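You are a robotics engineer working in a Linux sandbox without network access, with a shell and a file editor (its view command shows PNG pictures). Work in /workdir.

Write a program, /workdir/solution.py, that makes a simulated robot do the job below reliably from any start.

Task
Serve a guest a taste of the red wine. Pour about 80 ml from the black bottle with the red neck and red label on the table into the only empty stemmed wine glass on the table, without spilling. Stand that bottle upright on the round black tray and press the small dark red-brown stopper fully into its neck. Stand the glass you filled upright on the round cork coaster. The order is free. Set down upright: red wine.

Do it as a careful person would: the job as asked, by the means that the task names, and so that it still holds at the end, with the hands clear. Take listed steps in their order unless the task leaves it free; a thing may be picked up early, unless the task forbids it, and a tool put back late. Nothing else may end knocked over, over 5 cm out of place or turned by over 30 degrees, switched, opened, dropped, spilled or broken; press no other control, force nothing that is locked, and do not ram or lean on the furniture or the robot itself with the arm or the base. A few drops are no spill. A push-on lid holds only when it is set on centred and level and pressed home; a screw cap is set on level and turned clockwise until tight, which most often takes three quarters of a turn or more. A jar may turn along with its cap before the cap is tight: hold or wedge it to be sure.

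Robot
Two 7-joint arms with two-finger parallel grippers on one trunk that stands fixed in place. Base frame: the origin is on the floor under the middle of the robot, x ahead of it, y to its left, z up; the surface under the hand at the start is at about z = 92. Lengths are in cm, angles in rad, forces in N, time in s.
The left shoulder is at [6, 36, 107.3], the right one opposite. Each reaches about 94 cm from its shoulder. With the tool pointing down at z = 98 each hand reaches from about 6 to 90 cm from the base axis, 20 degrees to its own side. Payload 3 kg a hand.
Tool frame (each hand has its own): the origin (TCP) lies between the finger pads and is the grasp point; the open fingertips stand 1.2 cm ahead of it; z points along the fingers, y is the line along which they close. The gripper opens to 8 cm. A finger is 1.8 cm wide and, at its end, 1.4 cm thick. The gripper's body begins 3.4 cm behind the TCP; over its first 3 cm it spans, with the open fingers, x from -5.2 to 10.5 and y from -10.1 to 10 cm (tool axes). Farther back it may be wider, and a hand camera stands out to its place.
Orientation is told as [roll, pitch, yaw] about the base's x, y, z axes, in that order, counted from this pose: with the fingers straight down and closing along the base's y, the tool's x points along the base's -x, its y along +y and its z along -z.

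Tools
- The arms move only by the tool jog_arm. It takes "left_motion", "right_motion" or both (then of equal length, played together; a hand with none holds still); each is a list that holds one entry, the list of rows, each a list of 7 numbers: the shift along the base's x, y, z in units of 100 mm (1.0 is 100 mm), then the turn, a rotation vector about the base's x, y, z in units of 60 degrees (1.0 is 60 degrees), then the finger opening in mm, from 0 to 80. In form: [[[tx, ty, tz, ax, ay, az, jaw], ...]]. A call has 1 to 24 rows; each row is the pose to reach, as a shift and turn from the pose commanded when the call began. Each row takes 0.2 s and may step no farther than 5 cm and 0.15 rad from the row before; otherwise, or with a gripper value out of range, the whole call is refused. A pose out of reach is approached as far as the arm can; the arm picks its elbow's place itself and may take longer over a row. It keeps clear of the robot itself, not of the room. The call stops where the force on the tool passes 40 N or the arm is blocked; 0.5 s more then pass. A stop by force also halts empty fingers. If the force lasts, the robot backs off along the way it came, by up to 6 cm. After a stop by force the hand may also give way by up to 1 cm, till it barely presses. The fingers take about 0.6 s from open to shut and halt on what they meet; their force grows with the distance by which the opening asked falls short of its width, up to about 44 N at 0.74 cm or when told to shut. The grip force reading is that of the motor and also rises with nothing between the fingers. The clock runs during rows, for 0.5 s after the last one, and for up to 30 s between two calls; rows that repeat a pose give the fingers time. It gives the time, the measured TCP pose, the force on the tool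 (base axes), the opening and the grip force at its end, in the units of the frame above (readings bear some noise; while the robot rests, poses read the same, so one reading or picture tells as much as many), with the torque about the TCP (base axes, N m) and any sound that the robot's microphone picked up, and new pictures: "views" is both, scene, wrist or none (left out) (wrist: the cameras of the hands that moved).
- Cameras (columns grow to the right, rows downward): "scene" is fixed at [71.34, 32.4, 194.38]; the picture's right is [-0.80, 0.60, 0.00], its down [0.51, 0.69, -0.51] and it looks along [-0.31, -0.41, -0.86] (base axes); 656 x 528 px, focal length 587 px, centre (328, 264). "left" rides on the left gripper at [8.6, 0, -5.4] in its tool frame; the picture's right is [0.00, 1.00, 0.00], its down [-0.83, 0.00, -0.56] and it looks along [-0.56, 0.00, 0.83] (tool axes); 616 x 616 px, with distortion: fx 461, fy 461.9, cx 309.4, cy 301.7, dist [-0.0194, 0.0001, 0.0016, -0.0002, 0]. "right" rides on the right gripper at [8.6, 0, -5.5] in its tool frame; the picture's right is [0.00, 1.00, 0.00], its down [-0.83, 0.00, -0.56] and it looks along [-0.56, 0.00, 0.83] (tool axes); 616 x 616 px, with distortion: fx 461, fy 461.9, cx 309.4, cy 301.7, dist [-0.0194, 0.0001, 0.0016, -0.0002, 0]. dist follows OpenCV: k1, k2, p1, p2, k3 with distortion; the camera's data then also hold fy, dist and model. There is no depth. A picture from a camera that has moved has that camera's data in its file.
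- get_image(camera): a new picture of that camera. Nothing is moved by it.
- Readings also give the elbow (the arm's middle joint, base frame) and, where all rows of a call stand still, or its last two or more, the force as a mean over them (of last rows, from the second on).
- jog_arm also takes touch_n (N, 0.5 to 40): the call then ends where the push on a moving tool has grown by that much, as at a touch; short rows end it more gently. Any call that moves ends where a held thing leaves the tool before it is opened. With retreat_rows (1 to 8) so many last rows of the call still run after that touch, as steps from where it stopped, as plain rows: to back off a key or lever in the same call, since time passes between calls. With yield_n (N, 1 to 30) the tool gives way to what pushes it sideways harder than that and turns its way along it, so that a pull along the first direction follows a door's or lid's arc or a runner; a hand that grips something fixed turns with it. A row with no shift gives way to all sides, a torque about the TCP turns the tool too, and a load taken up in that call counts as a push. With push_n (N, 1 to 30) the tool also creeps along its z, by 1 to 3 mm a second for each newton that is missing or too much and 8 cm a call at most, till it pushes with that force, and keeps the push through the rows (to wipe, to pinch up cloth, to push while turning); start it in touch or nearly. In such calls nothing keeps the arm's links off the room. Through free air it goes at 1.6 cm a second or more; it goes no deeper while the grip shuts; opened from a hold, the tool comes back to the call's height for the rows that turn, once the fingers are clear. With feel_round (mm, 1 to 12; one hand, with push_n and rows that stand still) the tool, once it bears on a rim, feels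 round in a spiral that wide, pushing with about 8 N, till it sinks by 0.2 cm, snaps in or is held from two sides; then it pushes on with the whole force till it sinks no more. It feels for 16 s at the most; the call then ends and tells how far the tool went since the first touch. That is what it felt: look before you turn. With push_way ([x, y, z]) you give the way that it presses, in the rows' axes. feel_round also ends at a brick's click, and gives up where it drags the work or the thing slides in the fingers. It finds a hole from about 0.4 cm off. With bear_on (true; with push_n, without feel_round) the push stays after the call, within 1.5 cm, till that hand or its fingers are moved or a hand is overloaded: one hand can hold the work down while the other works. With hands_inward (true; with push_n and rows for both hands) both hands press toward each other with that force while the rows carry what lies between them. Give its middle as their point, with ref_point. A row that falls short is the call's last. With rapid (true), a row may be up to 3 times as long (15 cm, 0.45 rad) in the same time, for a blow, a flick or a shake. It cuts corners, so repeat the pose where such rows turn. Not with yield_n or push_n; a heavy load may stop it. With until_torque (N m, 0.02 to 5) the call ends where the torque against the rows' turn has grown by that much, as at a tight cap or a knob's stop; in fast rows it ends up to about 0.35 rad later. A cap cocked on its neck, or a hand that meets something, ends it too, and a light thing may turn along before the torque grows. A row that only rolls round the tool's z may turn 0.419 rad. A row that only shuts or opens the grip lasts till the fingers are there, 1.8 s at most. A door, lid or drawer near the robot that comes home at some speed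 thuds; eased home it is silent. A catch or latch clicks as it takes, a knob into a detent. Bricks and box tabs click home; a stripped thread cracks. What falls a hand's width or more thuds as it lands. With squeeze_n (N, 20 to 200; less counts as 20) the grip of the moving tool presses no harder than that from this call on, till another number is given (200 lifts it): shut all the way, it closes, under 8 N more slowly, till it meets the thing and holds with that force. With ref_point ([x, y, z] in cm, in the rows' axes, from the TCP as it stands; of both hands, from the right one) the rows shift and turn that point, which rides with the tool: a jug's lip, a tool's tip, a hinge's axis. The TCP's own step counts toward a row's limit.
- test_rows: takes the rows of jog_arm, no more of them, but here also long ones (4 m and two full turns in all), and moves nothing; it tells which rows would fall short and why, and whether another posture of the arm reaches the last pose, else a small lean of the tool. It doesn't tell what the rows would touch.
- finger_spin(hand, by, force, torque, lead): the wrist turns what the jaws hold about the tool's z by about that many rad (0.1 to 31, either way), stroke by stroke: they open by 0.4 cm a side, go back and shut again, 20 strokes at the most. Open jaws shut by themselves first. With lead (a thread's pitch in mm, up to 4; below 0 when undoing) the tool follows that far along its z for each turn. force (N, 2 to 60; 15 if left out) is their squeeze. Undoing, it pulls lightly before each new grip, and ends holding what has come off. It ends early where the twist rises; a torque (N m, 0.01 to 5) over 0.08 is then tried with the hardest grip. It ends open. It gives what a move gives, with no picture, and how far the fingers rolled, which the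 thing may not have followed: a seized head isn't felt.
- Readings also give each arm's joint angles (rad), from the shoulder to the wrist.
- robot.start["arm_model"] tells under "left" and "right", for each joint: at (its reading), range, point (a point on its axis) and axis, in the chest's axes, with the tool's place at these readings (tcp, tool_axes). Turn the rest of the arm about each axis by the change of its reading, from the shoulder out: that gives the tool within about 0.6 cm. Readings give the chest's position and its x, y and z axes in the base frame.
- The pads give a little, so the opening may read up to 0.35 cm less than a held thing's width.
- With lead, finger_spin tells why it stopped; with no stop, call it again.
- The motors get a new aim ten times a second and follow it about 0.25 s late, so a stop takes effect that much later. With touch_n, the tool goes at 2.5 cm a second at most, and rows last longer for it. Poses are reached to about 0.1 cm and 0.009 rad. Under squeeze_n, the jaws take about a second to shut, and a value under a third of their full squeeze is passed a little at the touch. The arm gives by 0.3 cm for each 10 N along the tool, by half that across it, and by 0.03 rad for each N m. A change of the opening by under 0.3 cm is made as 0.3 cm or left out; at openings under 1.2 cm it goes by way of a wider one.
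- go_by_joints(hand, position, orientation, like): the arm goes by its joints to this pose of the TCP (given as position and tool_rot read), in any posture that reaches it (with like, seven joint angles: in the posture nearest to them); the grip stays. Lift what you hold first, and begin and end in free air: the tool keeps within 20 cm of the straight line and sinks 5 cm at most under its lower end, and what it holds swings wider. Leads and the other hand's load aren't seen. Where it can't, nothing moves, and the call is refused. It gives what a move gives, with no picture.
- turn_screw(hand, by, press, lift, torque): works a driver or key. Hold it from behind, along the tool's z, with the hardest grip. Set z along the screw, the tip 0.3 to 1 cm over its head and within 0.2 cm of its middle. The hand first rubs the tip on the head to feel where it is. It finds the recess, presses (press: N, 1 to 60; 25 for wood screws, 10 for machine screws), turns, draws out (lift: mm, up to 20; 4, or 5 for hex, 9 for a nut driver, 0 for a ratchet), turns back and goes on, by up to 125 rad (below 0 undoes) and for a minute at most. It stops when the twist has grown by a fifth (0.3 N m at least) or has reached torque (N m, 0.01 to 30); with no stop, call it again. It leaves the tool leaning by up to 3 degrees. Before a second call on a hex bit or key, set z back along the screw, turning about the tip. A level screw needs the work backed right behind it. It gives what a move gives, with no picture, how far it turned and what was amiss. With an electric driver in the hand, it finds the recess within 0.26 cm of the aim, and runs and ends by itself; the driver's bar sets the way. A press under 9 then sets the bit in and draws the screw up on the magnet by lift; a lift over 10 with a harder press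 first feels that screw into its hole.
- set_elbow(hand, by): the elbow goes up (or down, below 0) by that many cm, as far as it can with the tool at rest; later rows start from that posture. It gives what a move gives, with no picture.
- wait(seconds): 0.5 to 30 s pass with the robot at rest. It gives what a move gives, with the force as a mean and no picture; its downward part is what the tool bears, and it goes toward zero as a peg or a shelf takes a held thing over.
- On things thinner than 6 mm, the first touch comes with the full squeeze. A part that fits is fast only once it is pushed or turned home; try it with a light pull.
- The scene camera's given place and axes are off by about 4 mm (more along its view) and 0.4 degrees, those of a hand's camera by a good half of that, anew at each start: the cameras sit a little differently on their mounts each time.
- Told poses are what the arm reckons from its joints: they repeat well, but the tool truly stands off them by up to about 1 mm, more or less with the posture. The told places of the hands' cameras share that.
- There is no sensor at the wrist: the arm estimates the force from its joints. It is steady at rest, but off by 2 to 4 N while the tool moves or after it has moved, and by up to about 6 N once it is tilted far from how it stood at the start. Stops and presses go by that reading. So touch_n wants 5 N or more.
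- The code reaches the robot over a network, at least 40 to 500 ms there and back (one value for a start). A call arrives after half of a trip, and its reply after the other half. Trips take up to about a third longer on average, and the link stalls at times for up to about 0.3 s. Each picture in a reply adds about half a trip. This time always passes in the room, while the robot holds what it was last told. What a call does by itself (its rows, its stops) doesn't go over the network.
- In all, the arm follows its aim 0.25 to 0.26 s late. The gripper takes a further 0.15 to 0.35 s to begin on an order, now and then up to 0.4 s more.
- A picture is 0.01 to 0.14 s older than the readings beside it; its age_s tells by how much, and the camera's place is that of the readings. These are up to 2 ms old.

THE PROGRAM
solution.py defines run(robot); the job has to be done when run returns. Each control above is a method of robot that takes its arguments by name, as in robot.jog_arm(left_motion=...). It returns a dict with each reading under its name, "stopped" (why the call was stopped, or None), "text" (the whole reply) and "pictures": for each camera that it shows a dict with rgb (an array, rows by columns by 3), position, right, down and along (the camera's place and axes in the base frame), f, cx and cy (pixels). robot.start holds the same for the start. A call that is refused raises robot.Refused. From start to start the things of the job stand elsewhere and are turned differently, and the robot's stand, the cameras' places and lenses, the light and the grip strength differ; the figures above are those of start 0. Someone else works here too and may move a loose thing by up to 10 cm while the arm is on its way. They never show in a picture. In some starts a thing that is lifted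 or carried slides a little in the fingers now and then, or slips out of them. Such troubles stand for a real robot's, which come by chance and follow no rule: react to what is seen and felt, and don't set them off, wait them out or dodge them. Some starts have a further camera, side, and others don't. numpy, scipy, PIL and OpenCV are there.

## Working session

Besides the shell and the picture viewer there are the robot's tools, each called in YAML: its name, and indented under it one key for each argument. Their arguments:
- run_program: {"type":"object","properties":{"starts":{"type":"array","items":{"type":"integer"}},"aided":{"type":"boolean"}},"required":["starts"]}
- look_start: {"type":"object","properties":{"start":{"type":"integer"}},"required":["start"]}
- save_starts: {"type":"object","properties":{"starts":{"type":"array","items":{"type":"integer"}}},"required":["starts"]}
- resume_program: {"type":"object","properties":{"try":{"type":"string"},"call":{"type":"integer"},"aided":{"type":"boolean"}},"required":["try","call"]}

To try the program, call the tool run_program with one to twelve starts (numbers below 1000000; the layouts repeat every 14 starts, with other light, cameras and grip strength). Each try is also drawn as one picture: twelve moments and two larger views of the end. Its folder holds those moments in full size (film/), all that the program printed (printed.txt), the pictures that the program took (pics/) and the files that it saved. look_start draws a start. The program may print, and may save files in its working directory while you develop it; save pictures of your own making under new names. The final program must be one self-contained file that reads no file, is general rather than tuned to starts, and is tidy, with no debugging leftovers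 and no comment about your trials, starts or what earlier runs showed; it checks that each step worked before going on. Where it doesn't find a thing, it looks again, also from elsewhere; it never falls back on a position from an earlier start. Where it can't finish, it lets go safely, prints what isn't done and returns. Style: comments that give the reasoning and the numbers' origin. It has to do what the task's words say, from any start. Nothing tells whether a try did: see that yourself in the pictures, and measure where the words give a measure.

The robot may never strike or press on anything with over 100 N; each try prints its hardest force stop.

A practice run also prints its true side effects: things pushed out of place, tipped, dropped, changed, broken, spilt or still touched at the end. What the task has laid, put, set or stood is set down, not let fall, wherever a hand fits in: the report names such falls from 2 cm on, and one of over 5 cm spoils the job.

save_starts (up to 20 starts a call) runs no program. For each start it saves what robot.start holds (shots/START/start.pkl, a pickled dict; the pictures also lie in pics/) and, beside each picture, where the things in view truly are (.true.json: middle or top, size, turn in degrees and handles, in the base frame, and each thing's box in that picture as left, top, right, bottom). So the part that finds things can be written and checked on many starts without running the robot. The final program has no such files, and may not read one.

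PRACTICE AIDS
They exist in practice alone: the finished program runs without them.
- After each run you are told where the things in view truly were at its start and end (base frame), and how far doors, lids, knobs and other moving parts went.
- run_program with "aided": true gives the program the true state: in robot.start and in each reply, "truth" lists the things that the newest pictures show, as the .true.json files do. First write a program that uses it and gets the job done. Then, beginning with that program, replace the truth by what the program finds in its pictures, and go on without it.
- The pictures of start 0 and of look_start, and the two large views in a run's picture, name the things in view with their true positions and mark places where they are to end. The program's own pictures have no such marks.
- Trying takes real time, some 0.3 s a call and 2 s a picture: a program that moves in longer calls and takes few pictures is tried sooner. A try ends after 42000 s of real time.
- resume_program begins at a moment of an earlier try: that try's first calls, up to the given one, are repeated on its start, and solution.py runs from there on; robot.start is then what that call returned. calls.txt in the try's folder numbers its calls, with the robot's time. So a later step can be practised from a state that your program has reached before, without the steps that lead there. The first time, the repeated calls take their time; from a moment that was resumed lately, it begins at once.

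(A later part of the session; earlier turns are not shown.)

```bash
cd /workdir/dev; cat src/e_arm.py src/d_room.py
```

```text
# ---------------------------------------------------------------- arms

BENT_WRIST = 0.25       # rad of the sixth joint; a straighter wrist flips at the least turn


class Chain:
    """One arm's kinematics, to learn beforehand which poses it reaches and in what posture."""

    def __init__(self, start, hand):
        model = start["arm_model"][hand]
        chest, origin = np.array(start["chest axes"]).T, np.array(start["chest position"])
        self.rest, self.limits = np.array(model["at"]), np.array(model["range"]).T
        self.points = np.array(model["point"]) @ chest.T + origin
        self.axes = np.array(model["axis"]) @ chest.T
        self.tcp = chest @ np.array(model["tcp"]) + origin
        self.tool = chest @ np.array(model["tool_axes"]).T
        self.shoulder = self.points[0]
        self.side = np.sign(self.shoulder[1])

    def outward(self, xy):
        """The heading from the shoulder to a place."""
        return bearing(np.asarray(xy) - self.shoulder[:2])

    def forward(self, joints):
        rotation, shift, points, axes = np.eye(3), np.zeros(3), [], []
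        for point, axis, angle in zip(self.points, self.axes, joints - self.rest):
            points.append(rotation @ point + shift)
            axes.append(rotation @ axis)
            step = turn(axes[-1] * angle)
            rotation, shift = step @ rotation, step @ (shift - points[-1]) + points[-1]
        return rotation @ self.tcp + shift, rotation @ self.tool, np.array(points), np.array(axes)

    def balls(self, joints):
        """The hand and the forearm, which is 13 cm thick, as spheres: their centres and radii."""
        tcp, tool, points, _ = self.forward(np.asarray(joints))
        centres = np.vstack([tcp + HAND_BALLS[:, :3] @ tool.T, np.linspace(points[3], points[5], 6), points[6]])
        return centres, np.append(HAND_BALLS[:, 3], [6.5] * 7)

    def solve(self, pose, seed):
        """Joint angles near the seed for a pose, 0.15 rad or more from every stop; else None."""
        joints, wanted = np.array(seed, float), aim(*pose[3:])
        low, high = self.limits[0] + 0.15, self.limits[1] - 0.15
        low[1] = -0.8                       # the robot refuses to lay its elbow farther back
        low[3] = 0.6                        # the elbow straightens at 0.47 rad
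        for _ in range(60):
            tcp, tool, points, axes = self.forward(joints)
            error = np.append((pose[:3] - tcp) / 30, turn_between(tool, wanted))
            if np.abs(error).max() < 3e-3:
                return joints
            jacobian = np.vstack([np.cross(axes, tcp - points).T / 30, axes.T])
            step = jacobian.T @ np.linalg.solve(jacobian @ jacobian.T + 2e-3 * np.eye(6), error)
            joints = np.clip(joints + step * min(1, 0.3 / np.abs(step).max()), low, high)
        return None

    def posture(self, poses):
        """Joint angles for the first pose from which the arm can go on through the others; else None."""
        out = np.radians(self.outward(poses[0][:2])) * np.sign(self.axes[0, 2])
        way = np.vstack([poses[0], *(np.linspace(start, end, 6)[1:] for start, end in zip(poses, poses[1:]))])
        found = []
        # The wrist bent down (camera up or down), or folded to either side for level fingers.
        for wrist in ((0, 1.4, -2.9), (0, 1.4, 0), (-2.1, 1.3, -0.6), (2.1, 1.3, 0.6)):
            chain = [[out, 0.0, 0.0, 1.8, *wrist]]
            for pose in way:
                chain.append(self.solve(pose, chain[-1]))
                # A leap between two near poses means that the wrist would have to flip.
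                if chain[-1] is None or len(chain) > 2 and np.abs(chain[-1] - chain[-2])[2::2].max() > 0.7:
                    break
            else:
                # A twisted upper arm (third joint) lowers the elbow toward the table.
                chain = np.array(chain)
                strain = np.abs(chain[1:, [2, 4]]).max(0) @ [1.0, 0.3] + 0.8 * (chain[1:, 5].min() < BENT_WRIST)
                found.append((strain, chain[1]))
        return min(found, key=lambda item: item[0])[1] if found else None

    def entry(self, poses):
        """Where a joint move should end to begin these poses, and in what posture; else None.

        Joint moves don't go near full stretch; there they end short, and rows do the rest.
        """
        for short in (0, 8, 16):
            entry = poses[0] - [*(short * toward(self.outward(poses[0][:2]))), 0, 0, 0, 0]
            posture = self.posture([entry, *poses])
            if posture is not None and posture[3] > 0.9:
                return entry, posture
        return None


class Slipped(Trouble):
    """A held thing left the fingers."""


class NoWay(Trouble):
    """A long move can't be made."""


class Arms:
    """The robot's controls in terms of poses."""

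    def __init__(self, robot):
        self.robot, self.readings = robot, robot.start
        self.chains = {hand: Chain(robot.start, hand) for hand in HANDS}
        self.mounts = {hand: Mount(robot.start["pictures"][hand], self.tool(hand)) for hand in HANDS}
        self.pose = {hand: np.append(self.tool(hand)[0], [0, 90, 0]) for hand in HANDS}
        self.jaw = {hand: 80 for hand in HANDS}
        self.held = {hand: None for hand in HANDS}      # the opening, while it holds something
        self.snaps = 0                                  # heard so far

    def call(self, control, **arguments):
        try:
            self.readings = getattr(self.robot, control)(**arguments)
        except self.robot.Refused as refusal:
            raise Trouble(f"{control} was refused: {refusal}") from None
        self.snaps += "snap" in str(self.readings.get("heard"))
        return self.readings["stopped"]

    def tool(self, hand):
        return np.array(self.readings[hand + "_position"]), axes_of(self.readings[hand + "_tool_rot"])

    def opening(self, hand):
        return self.readings[hand + "_grip_width"]

    def view(self, hand, picture):
        return View(picture, self.tool(hand), self.opening(hand), self.mounts[hand])

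    def look(self, hand, settle=True):
        if settle:
            self.call("wait", seconds=0.5)
        return self.view(hand, self.robot.get_image(camera=hand)["pictures"][hand])

    def rows(self, hand, poses, origin):
        """Poses as jog_arm's rows: shifts in units of 10 cm, turns in units of 60 degrees."""
        return [[[*map(float, (pose[:3] - origin[0]) / 10),
                  *map(float, turn_between(origin[1], aim(*pose[3:])) / np.radians(60)), self.jaw[hand]]
                 for pose in poses]]

    def check_hold(self, hand):
        if self.held[hand] is not None and self.opening(hand) < self.held[hand] - 1.0:
            self.held[hand] = None
            raise Slipped(f"the {hand} hand lost its hold")

    def follow(self, hand, way, pace=3.0, spin=6.0, **options):
        """Move through poses, easing in and out, by at most pace cm and spin degrees a row.

        Returns whether a touch that was asked for ended the move.
        """
        way = np.vstack([np.append(self.tool(hand)[0], self.pose[hand][3:]), way])
        steps = np.diff(way, axis=0)
        effort = np.maximum(length(steps[:, :3]) / pace, np.abs(steps[:, 3:]).sum(1) / spin)
        effort = np.append(0, np.cumsum(effort + 1e-6))
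        while effort[-1] > 0:
            # A call has 24 rows, and easing makes the middle ones 1.5 times as long as the mean.
            reach = min(effort[-1], 16)
            share = np.linspace(0, 1, int(np.ceil(1.5 * reach)) + 1)[1:]
            marks = reach * share ** 2 * (3 - 2 * share)
            poses = np.stack([np.interp(marks, effort, values) for values in way.T], -1)
            stopped = self.call("jog_arm", **{hand + "_motion": self.rows(hand, poses, self.tool(hand))}, **options)
            place, axes = self.tool(hand)
            misses = [length(pose[:3] - place) + 20 * length(turn_between(axes, aim(*pose[3:]))) for pose in poses]
            self.pose[hand] = np.append(place, poses[np.argmin(misses)][3:]) if stopped or misses[-1] > 1.5 else poses[-1]
            if stopped and self.held[hand] is not None:
                self.call("wait", seconds=0.5)          # lets the jaws shut if they are empty
            self.check_hold(hand)
            if stopped and "touch_n" in options:
                return True
            if stopped or misses[-1] > 1.5:
                raise Trouble(f"the {hand} arm didn't get there: {stopped or 'it fell short'}")
            effort -= reach
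        return False

    def shift(self, hand, by, **options):
        return self.follow(hand, [self.pose[hand] + np.append(by, [0, 0, 0])], **options)

    def nudge(self, hand, pose):
        """One short row, counted from the last aim so that the arm's small errors don't add up."""
        origin = self.pose[hand][:3], aim(*self.pose[hand][3:])
        stopped = self.call("jog_arm", **{hand + "_motion": self.rows(hand, [pose], origin)})
        self.pose[hand] = pose
        self.check_hold(hand)
        if stopped:
            raise Trouble(f"the {hand} arm was stopped: {stopped}")

    def swing(self, hand, place, axes, posture, splits=2):
        """A move by the joints. One that the robot refuses as too sweeping is made in halves."""
        try:
            self.readings = self.robot.go_by_joints(hand=hand, position=place.tolist(),
                                                    orientation=rpy_of(axes).tolist(), like=posture.tolist())
        except self.robot.Refused:
            middle = (posture + self.readings[hand + "_joint angles"]) / 2
            halfway, turned = self.chains[hand].forward(middle)[:2]
            halfway[2] = (place[2] + self.tool(hand)[0][2]) / 2
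            return (splits > 0 and self.swing(hand, halfway, turned, middle, splits - 1)
                    and self.swing(hand, place, axes, posture, splits - 1))
        if self.readings["stopped"]:
            self.pose[hand] = pose_of(*self.tool(hand))
            raise Trouble(f"the {hand} arm was stopped: {self.readings['stopped']}")
        return True

    def first_in_reach(self, hand, poses, bend):
        """The first pose that leaves the elbow bent by that many rad; else the last."""
        for pose in poses:
            joints = self.chains[hand].solve(pose, self.readings[hand + "_joint angles"])
            if joints is not None and joints[3] > bend:
                break
        return pose

    def barred(self, hand, posture):
        """Whether a joint move to that posture would graze the other arm."""
        other = other_hand(hand)
        fixed, radii = self.chains[other].balls(self.readings[other + "_joint angles"])
        gaps = [(length(self.chains[hand].balls(joints)[0][:, None] - fixed) - radii[:, None] - radii).min()
                for joints in np.linspace(self.readings[hand + "_joint angles"], posture, 16)]
        return min(gaps) < min(gaps[0], 0)

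    def travel(self, hand, poses):
        """Go through free air to the first pose, in a posture that suits all of them."""
        entry, posture = self.chains[hand].entry(poses) or (None, None)
        if entry is None or self.barred(hand, posture) or not self.swing(hand, entry[:3], aim(*entry[3:]), posture):
            self.pose[hand] = pose_of(*self.tool(hand))
            raise NoWay(f"the {hand} arm finds no way to {np.round(poses[0][:3])}")
        self.pose[hand] = entry
        if length(entry - poses[0]) > 1:
            self.follow(hand, poses[:1])

    def settle(self, hand, xy):
        """Take out the 1 mm by which the arm misses its aim, going by its own readings."""
        for _ in range(4):
            miss = xy - self.tool(hand)[0][:2]
            if length(miss) < 0.04:
                break
            self.nudge(hand, self.pose[hand] + [*(0.7 * miss), 0, 0, 0, 0])
        self.pose[hand] = pose_at(self.tool(hand)[0], self.pose[hand])

    def push(self, hand, force, rows):
        """Press straight down and ease off again. Returns the TCP's height under the push."""
        before = self.readings[hand + "_wrist_force"][2]
        self.stand(hand, rows, push_n=force, push_way=[0, 0, -1])
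        height = self.tool(hand)[0][2]
        # The push stays after the call, the aim lying 0.55 mm under the tool for each newton.
        self.pose[hand] = pose_at(self.tool(hand)[0], self.pose[hand])
        ease = 0.055 * np.clip(self.readings[hand + "_wrist_force"][2] - before, 0, force)
        self.nudge(hand, self.pose[hand] + [0, 0, ease, 0, 0, 0])
        self.pose[hand] = pose_at(self.tool(hand)[0], self.pose[hand])
        return height

    def stand(self, hand, rows, **options):
        """Rows that keep the pose: time for the fingers, or for a push."""
        return self.call("jog_arm", **{hand + "_motion": [[[0, 0, 0, 0, 0, 0, self.jaw[hand]]] * rows]}, **options)

    def grip(self, hand, squeeze, width, play=0.5):
        """Shut the jaws on something of that width; they open again if it isn't there."""
        self.jaw[hand] = 0
        self.stand(hand, 3, squeeze_n=squeeze)
        if abs(self.opening(hand) - width) > play:
            found = self.opening(hand)
            self.release(hand)
            raise Trouble(f"the {hand} jaws shut to {found} cm, not to {width} cm")
        self.held[hand] = self.opening(hand)

    def release(self, hand):
        self.jaw[hand], self.held[hand] = 80, None
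        for _ in range(3):
            self.stand(hand, 2)
            if self.opening(hand) > 7.85:
                break


# ---------------------------------------------------------------- keeping clear

# The hand as spheres (x, y, z, radius) in the tool frame: fingers, palm, camera, wrist.
HAND_BALLS = np.array([
    [0, 5, 0, 1.3], [0, -5, 0, 1.3], [0, 7.6, -5.8, 2.6], [0, -7.6, -5.8, 2.6], [0, 3.5, -6, 2.8],
    [0, -3.5, -6, 2.8], [-3.3, 0, -5.8, 2.2], [9.2, 0, -6.2, 2.2], [0, 0, -13, 5], [0, 0, -20, 5.5]])
# The loose things as upright cylinders (bottom, top, radius).
BULK = {"glass": [(0, 9, 3.85), (9, GLASS_H, 4.3)], "stopper": [(0, STOPPER_H, 1.6)],
        "bottle": [(0, 23, BOTTLE_R), (23, BOTTLE_H + 1.7, 1.7)]}
STOPPER_JAW = 55        # mm; no wider, so that the fingers fit in beside the tray's rim
WANTED_GAP = 4.0
TOUCHING = 66.0         # what crowding() gives where no gap is left


def load_balls(name, height, up):
    """Spheres in the tool frame for a thing that is held at that height; up is its axis there."""
    return [np.append((level - height) * up, radius) for bottom, top, radius in BULK[name]
            for level in np.linspace(bottom + radius, max(top - radius, bottom + radius), 3)]


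class Room:
    """What stands on the table, and ways between it."""

    def __init__(self, views, at, floor, shoulders):
        """Carve the space over the table: a spot with bare wood or the tray behind it in some view is empty."""
        self.at, self.floor, self.shoulders = at, floor, shoulders
        self.cells = grid(AREA, 1.0)
        heights = np.arange(38.0)
        spots = at_height(np.repeat(self.cells[:, :, None], len(heights), 2), floor + heights)
        seen, empty = 0, False
        for view in views:
            pixels = view.project(spots)
            shown = sample(view.free, pixels) > 0.99
            bare = np.maximum(view.layer("wood"), view.cover(circle(at["tray"] + 1.2 * UP, 15.5)))
            seen, empty = seen + shown, empty | shown & (sample(blur(bare, 3), pixels) > 0.9)
        # A stopper that topples rolls some 4 cm, and the fingers need room beyond that.
        self.bare = ndimage.distance_transform_edt(np.pad(empty[:, :, 0], 1))[1:-1, 1:-1] > 7
        full = (seen >= 2) & ~empty
        # High spots often have no table behind them; believe those that something below bears.
        borne = ndimage.binary_dilation(full[:, :, 12:16].any(2))
        full[:, :, 16:] = np.logical_and.accumulate(full[:, :, 16:] & borne[:, :, None], 2)
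        full[:, :, :3] = False
        for name, radius in (("tray", 16), ("coaster", 8), ("stopper", 5), ("glass", 6.5), ("bottle", 6)):
            if name in at:
                full[length(self.cells - at[name][:2]) < radius] = False
        self.distance = ndimage.distance_transform_edt(~full) if full.any() else np.full(full.shape, 99.0)

    def gaps(self, hand, name, centres, radii):
        """How far spheres keep from what is known for sure: the job's things but the named one,
        and the other arm's upright first link."""
        solids = [(foot, top, 0, radius) for other, foot in self.at.items() if other != name
                  for _, top, radius in BULK.get(other, [])]
        solids += [(place, 35, 0, 8.0) for other, place in self.shoulders.items() if other != hand]
        if name == "stopper":               # only for it does a hand go as low as the tray's rim
            solids += [(self.at["tray"], top, ring, 0.3) for top, ring in RIM]
        return np.min([np.maximum(np.abs(length(centres[..., :2] - foot[:2]) - ring) - radius,
                                  centres[..., 2] - foot[2] - top)
                       for foot, top, ring, radius in solids], 0) - radii

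    def crowding(self, hand, name, poses, load=()):
        """A cost for how near the hand at these poses comes to anything but the named thing.

        The poses share their dip and roll; load holds further spheres in the tool frame.
        """
        balls = np.vstack([HAND_BALLS, *load])
        if name == "stopper":
            balls[:2, 1] *= STOPPER_JAW / 80
        level, radii = balls[:, :3] @ aim(0, *poses[0, 4:]).T, balls[:, 3]
        ahead, left = toward(poses[:, 3:4]), toward(poses[:, 3:4] + 90)
        centres = poses[:, None, :3] + at_height(ahead * level[:, :1] + left * level[:, 1:2], level[:, 2])
        cells = np.moveaxis(centres - [AREA[0], AREA[2], self.floor], -1, 0)
        to_clutter = ndimage.map_coordinates(self.distance, cells, order=1, mode="nearest") - radii
        lack = [np.maximum(WANTED_GAP - gaps.min(1), 0) for gaps in (to_clutter, self.gaps(hand, name, centres, radii))]
        return 0.3 * lack[0] ** 2 + lack[1] ** 2 + 50 * np.maximum(lack[1] - WANTED_GAP + 1, 0)

    def sites(self):
        """Places of bare table on the robot's side of the tray, which an arm reaches without passing the bottle."""
        distance = length(self.cells - self.at["tray"][:2])
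        clear = (self.bare & (distance > 21) & (distance < 36) & (self.cells[..., 0] < self.at["tray"][0] - 5)
                 & (length(self.cells - self.at["coaster"][:2]) > 11))
        return self.cells[::2, ::2][clear[::2, ::2]]

    def route(self, hand, name, start, end, height):
        """Poses along the shortest roomy way from start to end, for a thing held at that height."""
        def poses_at(places):
            gone, left = length(places - start[:2]), length(places - end[:2])
            share = (gone / (gone + left + 1e-9))[:, None]
            return np.hstack([places, (start + share * (end - start))[:, 2:]])

        places = self.cells.reshape(-1, 2)
        cost = 1 + self.crowding(hand, name, poses_at(places), load_balls(name, height, UP @ aim(*start[3:])))
        index = np.arange(len(places)).reshape(self.cells.shape[:2])
        inner = index[2:-2, 2:-2].ravel()
        steps = [(1, 0), (0, 1), (1, 1), (1, -1), (2, 1), (1, 2), (2, -1), (1, -2)]
        here = np.tile(inner, len(steps))
        there = np.concatenate([inner + dx * index.shape[1] + dy for dx, dy in steps])
        weights = length(places[here] - places[there]) * (cost[here] + cost[there])
        graph = sparse.csr_matrix((weights, (here, there)), shape=(len(places),) * 2)
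        first, last = (inner[length(places[inner] - pose[:2]).argmin()] for pose in (start, end))
        previous = dijkstra(graph, directed=False, indices=last, return_predecessors=True)[1]
        nodes = [first]
        while nodes[-1] != last:
            nodes.append(previous[nodes[-1]])
        way = np.vstack([start[:2], places[nodes[1:-1]], end[:2]])
        way[1:-1] = ndimage.gaussian_filter1d(way, 1.5, axis=0, mode="nearest")[1:-1]
        poses = poses_at(way)
        poses[0], poses[-1] = start, end
        return poses
```

```bash
cd /workdir/dev; ls ../runs/029_start47/film; grep -n "352\.\|355\.\|350\." ../runs/029_start47/calls.txt; grep -n "352.4\|355.4" ../runs/029_start47/log.txt | cut -c1-900; sed -n 372,400p src/g_job.py
```

```text
00_0s.png
01_45s.png
02_70s.png
03_90s.png
04_119s.png
05_154s.png
06_194s.png
07_243s.png
08_306s.png
09_358s.png
10_471s.png
11_581s.png
175:175 350.3 s go_by_joints
176:176 352.4 s jog_arm
178:178 355.4 s jog_arm
146: 352.4 jog_ l [ 28.03 -10.01 129.15] q[ 1.2 -0.2  0.2  2.  -1.   1.5 -1.4] F[ 0.  0. -3.] w3.07    
147:STEP let_go 352.4 wall 20:14:49
149: 355.4 jog_ l [ 28.06  -9.99 129.15] q[ 2.3 -0.3 -0.7  1.9 -1.2  1.7 -1.3] F[ 0.  0. -3.] w0.0  stopped in row 1 (left hand): the held thing left the tool; the commanded pose is now the measured one clock: 355.4 left_position: [28.06, -9.99, 129.15] left_tool_rot: [0.002, 1.03, -2.953] left_wrist_force: [0.1, 0.1, -3.1] left_ft_torque: [0.05, -0.76, 0.25] left_grip_width: 0.0 left_grasp_force: 17.1 left_joint angles: [2.323, -0.286, -0.716, 1.937, -1.178, 1.724, -1.302] left_elbow: [11.9, 34.4, 139.4] right_position: [24.85, -71.32, 137.99] right_tool_rot: [0.0, 0.525, 2.059] right_wrist_forc [('heard', 'thud')]
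            # Within the tray there is no rim to get over.
            within = target == "tray" and length(self.at[name] - self.at[target]) < 9
            clear = self.floor + (2.5 if within else CARRY)
            self.lift(hand, clear)
            # Look again from 13 cm off, before the rim and before the load hides the target, and over it.
            for short in (13, 0, 0, 0):
                end[:3] = at_height(goal()[:2], arms.pose[hand][2])
                self.carry(hand, end, short)
                if short:
                    self.load[hand] = name, GRIPS[name]["height"] + max(self.sag(hand), 0), self.load[hand][2]
                    arms.shift(hand, max(clear + self.load[hand][1] - end[2], 0) * UP)
                self.locate(target, [arms.look(watcher)])
                if not short and length(goal()[:2] - end[:2]) < 0.5:
                    break
            self.put(hand)
            self.confirm(watcher, target, name)
        raise Trouble(f"the {name} doesn't stay on the {target}")

    def put_back(self, hand):
        """Stand the load where it was taken from."""
        arms, (_, height, origin) = self.arms, self.load[hand]
        if length(arms.pose[hand][:2] - origin[:2]) > 2.5:
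            over = pose_at(at_height(origin[:2], max(self.floor + CARRY + height, arms.pose[hand][2])), origin)
            arms.shift(hand, (over[2] - arms.pose[hand][2]) * UP)
            self.carry(hand, over)
        low = self.ground(origin[:2]) + height + 2.5
        if arms.pose[hand][2] > low + 3:
            arms.follow(hand, [pose_at(at_height(origin[:2], low), origin)])
        self.put(hand)
```

View /workdir/runs/029_start47/film.png

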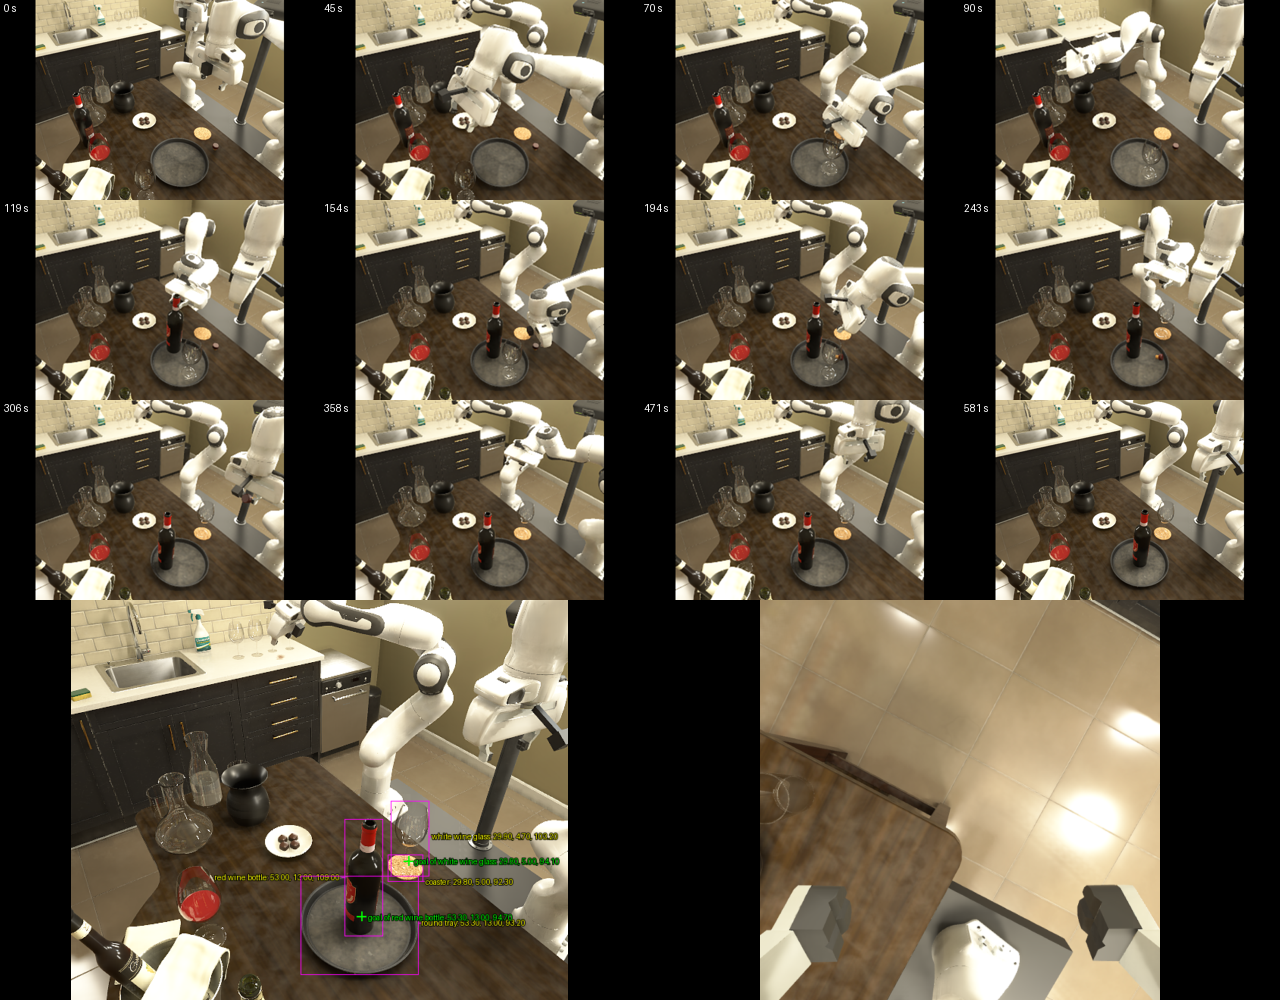

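```bash
cd /workdir/dev; cat src/a_head.py src/b_view.py
```

```text
"""Serve a taste of red wine with the two-armed robot.

The empty glass and the bottle are first brought to the tray, where both hands reach
them and nothing stands in the way. The right hand pours while the left hand's camera
reads the level. Then the bottle is stood on the tray and stoppered, and the glass is
taken to the coaster.

Lengths are in cm, forces in N and angles in degrees unless noted. Heights of things
count from their foot. Their shapes were measured in close pictures and with the jaws.
"""
import time
import warnings
from itertools import product

import cv2
import numpy as np
from scipy import ndimage, sparse
from scipy.sparse.csgraph import dijkstra
from scipy.spatial.transform import Rotation

HANDS = ("left", "right")
UP = np.array([0.0, 0.0, 1.0])
TABLE_Z = 92.0                          # as told; checked against the pictures
AREA = (16.0, 104.0, -62.0, 56.0)       # x and y limits of what the arms can work on

# Outlines as (height, radius) pairs.
GLASS_FOOT = [(0.2, 3.85)]
GLASS_BOWL = [(9.5, 1.9), (10, 2.45), (11, 3.3), (12, 3.8), (13, 4.1), (14, 4.27), (15, 4.3),
              (16, 4.27), (17, 4.15), (18, 4.0), (19, 3.8), (20, 3.6), (21.2, 3.3)]
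STOPPER_HEAD = [(1.7, 1.52), (3.2, 1.65), (3.4, 1.4)]
PLUG = [(0, 0.77), (0.3, 0.92), (1.7, 0.92)]
RIM = [(1.6, 13.5), (2.4, 14.2)]        # the middle of the tray's sloping wall
GLASS_H, BOTTLE_H, STOPPER_H, PLUG_H = 21.2, 33.3, 3.4, 1.7
BOTTLE_R, TRAY_FLOOR, COASTER_H = 3.75, 0.4, 0.6
# What the bowl holds (ml) up to a height, from its outline.
CAPACITY = np.array([(9.5, 0), (10, 6), (11, 29), (12, 64.5), (13, 109), (14, 159), (15, 212)])


class Trouble(Exception):
    """A step can't be finished."""


def other_hand(hand):
    return "right" if hand == "left" else "left"


# ---------------------------------------------------------------- geometry

FINGERS_DOWN = np.diag([-1.0, 1.0, -1.0])


def turn(vector):
    return cv2.Rodrigues(np.asarray(vector, float))[0]


def turn_between(start, end):
    return Rotation.from_matrix(end @ start.T).as_rotvec()


def axes_of(rpy):
    return Rotation.from_euler("xyz", rpy).as_matrix() @ FINGERS_DOWN


def rpy_of(axes):
    with warnings.catch_warnings():         # level fingers sit at the Euler angles' pole
        warnings.simplefilter("ignore")
        return Rotation.from_matrix(axes @ FINGERS_DOWN).as_euler("xyz")


def aim(heading, dip, roll):
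    """Tool axes for fingers that point along heading and dip below the level.

    At roll 0 the camera is under the hand, at +-180 on top of it.
    """
    heading, dip, roll = np.radians([heading, dip, roll])
    return turn([0, 0, heading]) @ turn([0, dip - np.pi / 2, 0]) @ FINGERS_DOWN @ turn([0, 0, roll])


def pose_of(place, axes):
    """A pose is (x, y, z, heading, dip, roll) of the TCP, with the angles of aim()."""
    heading = bearing(axes[:, 2])
    dip = np.degrees(np.arctan2(-axes[2, 2], length(axes[:2, 2])))
    return np.array([*place, heading, dip, bearing(axes[:, 0] @ aim(heading, dip, 0)) % 360])


def pose_at(place, like):
    return np.append(place, like[3:])


def toward(heading):
    heading = np.radians(heading)
    return np.stack([np.cos(heading), np.sin(heading)], -1)


def bearing(vector):
    return np.degrees(np.arctan2(vector[..., 1], vector[..., 0]))


def length(vector):
    return np.linalg.norm(vector, axis=-1)


def grid(box, step):
    xs, ys = np.arange(box[0], box[1], step), np.arange(box[2], box[3], step)
    return np.stack(np.meshgrid(xs, ys, indexing="ij"), -1)


def at_height(xy, z):
    xy = np.asarray(xy, float)
    return np.concatenate([xy, np.broadcast_to(z, xy.shape[:-1])[..., None]], -1)


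def circle(centre, radius, count=72):
    return centre + at_height(radius * toward(np.arange(count) * 360.0 / count), 0.0)


def rings(part):
    """Points on the surface of a round part that stands at the origin."""
    return np.vstack([circle(height * UP, radius) for height, radius in part])


# ---------------------------------------------------------------- pictures

def blur(image, sigma):
    return cv2.GaussianBlur(image, (0, 0), sigma)


def sample(image, pixels):
    """Interpolated values of an image at an array of (column, row) places; 0 outside it."""
    flat = np.nan_to_num(pixels).reshape(-1, 2).astype(np.float32)
    padded = np.resize(flat, (-(-len(flat) // 1000), 1000, 2))      # remap wants short rows
    values = cv2.remap(image, padded, None, cv2.INTER_LINEAR)
    return values.reshape(-1, *image.shape[2:])[:len(flat)].reshape(pixels.shape[:-1] + image.shape[2:])


def ramp(value, low, high):
    return np.clip((value - low) / (high - low), 0, 1)


# The corner where a dark pad meets its white finger: its place in the tool frame with
# open jaws, its mean pixel over many camera mountings, and its two edges in pixels.
PAD_CORNER = np.array([0.99, 4.91, -0.6])
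PAD_PIXELS = np.array([[40.8, 495.0], [576.7, 494.8]])
PAD_EDGES = np.array([[29.5, -56.0], [28.5, 49.0]])
# What a finger hides, as points in the tool frame counted from its pad's face.
FINGER = np.array([[x, y, z] for x in (-1.3, 1.3) for y, z in ((-0.3, 1.6), (1.6, 1.6), (-0.3, -1.2), (4.5, -3.4), (1.2, -3.4))])


class Mount:
    """Where a hand's camera sits in the tool frame, and the colour that it gives the table."""

    def __init__(self, picture, tool):
        self.axes = np.array([picture["right"], picture["down"], picture["along"]]) @ tool[1]
        self.place = (np.array(picture["position"]) - tool[0]) @ tool[1]
        self.table = None

    def calibrate(self, views):
        """Correct the place from where the open fingers show in these views.

        The told place is off by some 2 mm, too much for the 3 mm of play round the glass.
        The fingers are so near that their shift in the picture is due to the place alone.
        """
        self.table = np.median([view.table_colour() for view in views], 0)
        pixels = []
        for side in (0, 1):
            places = PAD_PIXELS[side] + grid((-45, 45.1, -45, 45.1), 0.5).reshape(-1, 2)
            pixels.append(places[sum(view.pad_corner_fit(places, side) for view in views).argmax()])
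        rays = (np.array(pixels) - views[0].centre) / views[0].focal
        rays /= 1 + views[0].dist[0] * (rays ** 2).sum(1, keepdims=True)
        depth = 2 * PAD_CORNER[1] / (rays[1, 0] - rays[0, 0])
        place = PAD_CORNER * [1, 0, 1] - depth * np.append(rays.mean(0), 1) @ self.axes
        if abs(pixels[0][1] - pixels[1][1]) < 10 and length(place - self.place) < 1.1:
            self.place = place


class View:
    """One picture of a hand camera, with the measures that the finders work on."""

    def __init__(self, picture, tool, opening, mount):
        self.rgb, self.tool, self.opening, self.mount = picture["rgb"], tool, opening, mount
        self.axes = mount.axes @ tool[1].T
        self.focal = np.array([picture["f"], picture.get("fy", picture["f"])])
        self.centre = np.array([picture["cx"], picture["cy"]])
        self.dist = picture.get("dist", np.zeros(5))
        # Logarithms make contrast and colour independent of exposure and colour cast.
        self.log = np.log(self.rgb.astype(np.float32) + 8)
        self.free = np.zeros(self.rgb.shape[:2], np.float32)
        self.free[3:-3, 3:-3] = 1
        for side in (-1, 1):
            finger = (FINGER + [0, opening / 2, 0]) * [1, side, 1]
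            self.free *= 1 - self.cover(tool[0] + finger @ tool[1].T)
        self.layers = {}

    @property
    def eye(self):
        return self.tool[0] + self.tool[1] @ self.mount.place

    def shrunk(self, factor):
        """The same view with fewer pixels, in which a search catches edges from farther off."""
        rgb = cv2.resize(self.rgb, None, fx=1 / factor, fy=1 / factor, interpolation=cv2.INTER_AREA)
        (f, fy), (cx, cy) = self.focal / factor, (self.centre + 0.5) / factor - 0.5
        return View(dict(rgb=rgb, f=f, fy=fy, cx=cx, cy=cy, dist=self.dist), self.tool, self.opening, self.mount)

    def project(self, points):
        """Pixels of points; far outside the picture for points beside or behind the camera."""
        local = (np.asarray(points, float) - self.eye) @ self.axes.T
        depth = np.maximum(local[..., 2:], 0.3 * length(local)[..., None] + 1e-6)
        x, y = np.moveaxis(local[..., :2] / depth, -1, 0)
        k1, k2, p1, p2, _ = self.dist
        r2 = x * x + y * y
        gain = 1 + r2 * (k1 + r2 * k2)
        bent = np.stack([x * gain + 2 * p1 * x * y + p2 * (r2 + 2 * x * x),
                         y * gain + 2 * p2 * x * y + p1 * (r2 + 2 * y * y)], -1)
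        return np.where(local[..., 2:] > 0, self.centre + self.focal * bent, -1e3)

    def shows(self, points):
        """Which of these points lie in the picture and not behind a finger."""
        return sample(self.free, self.project(points)) > 0.99

    def ray(self, pixel):
        """The direction in which a pixel looks, of length 1 along the camera's axis."""
        slope = (pixel - self.centre) / self.focal
        return np.append(slope / (1 + self.dist[0] * slope @ slope), 1) @ self.axes

    def cover(self, points):
        """A mask of what the hull of these points covers, as far as they lie before the camera."""
        mask, points = np.zeros_like(self.free), points[(points - self.eye) @ self.axes[2] > 0]
        if len(points):
            cv2.fillConvexPoly(mask, cv2.convexHull(self.project(points).astype(np.float32)).astype(np.int32), 1)
        return mask

    def layer(self, name):
        if not self.layers:
            self.make_layers()
        return self.layers[name]

    def colour(self):
        """Lightness, redness and yellowness of each pixel."""
        red, green, blue = np.moveaxis(blur(self.log, 1.2), -1, 0)
        return np.stack([(red + green + blue) / 3, red - green, green - blue], -1)

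    def table_colour(self):
        """The commonest brown on the near part of the table, sought from that wood in average light."""
        spots = at_height(grid((24, 84, -40, 40), 0.5), TABLE_Z)
        seen = sample(self.colour(), self.project(spots))[self.shows(spots)]
        table = np.array([4.45, 0.2, 0.31])
        for reach in ((0.9, 0.14, 0.2), (0.5, 0.09, 0.14), (0.5, 0.09, 0.14)):
            alike = (np.abs(seen - table) < reach).all(1)
            if alike.sum() > 100:
                table = np.median(seen[alike], 0)
        return table

    def make_layers(self):
        """Colours are told against the table's own, which cancels the camera's cast."""
        light, reddish, yellowish = np.moveaxis(self.colour() - self.mount.table.astype(np.float32), -1, 0)
        # The grain and shadows of the wood stay within these limits.
        wood = ((light > -0.8) & (light < 0.55) & (reddish > -0.1) & (yellowish > -0.17)
                & (yellowish < 0.3) & (np.abs(reddish - 0.4 * yellowish) < 0.09))
        sharp = blur(self.log, 0.8)
        self.layers = {
            "wood": wood.astype(np.float32),
            "grey": ramp(-reddish, 0.04, 0.11) * ramp(-light, -1.0, -0.8),
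            "dark": ramp(-light, 0.3, 0.7),
            "dim": ramp(-light, -0.35, 0.1),
            "bright": ramp(light, 0.4, 0.75),
            "cork": ramp(light, 0.3, 0.6) * np.maximum(ramp(yellowish, -0.12, -0.02), self.rgb[..., 0] > 245),
            "red": ramp(reddish, 0.3, 0.6),
            "maroon": ramp(reddish - 0.6 * yellowish, 0.04, 0.14),
            "light": sharp.mean(2),
            "slope": np.dstack([cv2.Sobel(sharp, -1, 1, 0), cv2.Sobel(sharp, -1, 0, 1)]) / 8,
        }

    def pad_corner_fit(self, places, side):
        """How well each place shows both dark-to-light edges of a pad's corner."""
        mirror = np.array([1 - 2 * side, 1])
        light, fit = blur(self.log.mean(2), 0.8), 1.0
        for edge in PAD_EDGES:
            outward = np.array([-abs(edge[1]), edge[0] * np.sign(edge[1])]) / length(edge) * mirror
            line = places[:, None] + np.linspace(0.15, 0.9, 12)[:, None] * edge * mirror
            inside = sample(np.ones_like(light), line + 1.2 * outward) > 0.99
            step = (sample(light, line + 1.2 * outward) - sample(light, line - 1.2 * outward)) * inside
            fit = fit * np.sqrt(np.maximum(step.sum(1) / np.maximum(inside.sum(1), 6), 0))
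        return fit
```

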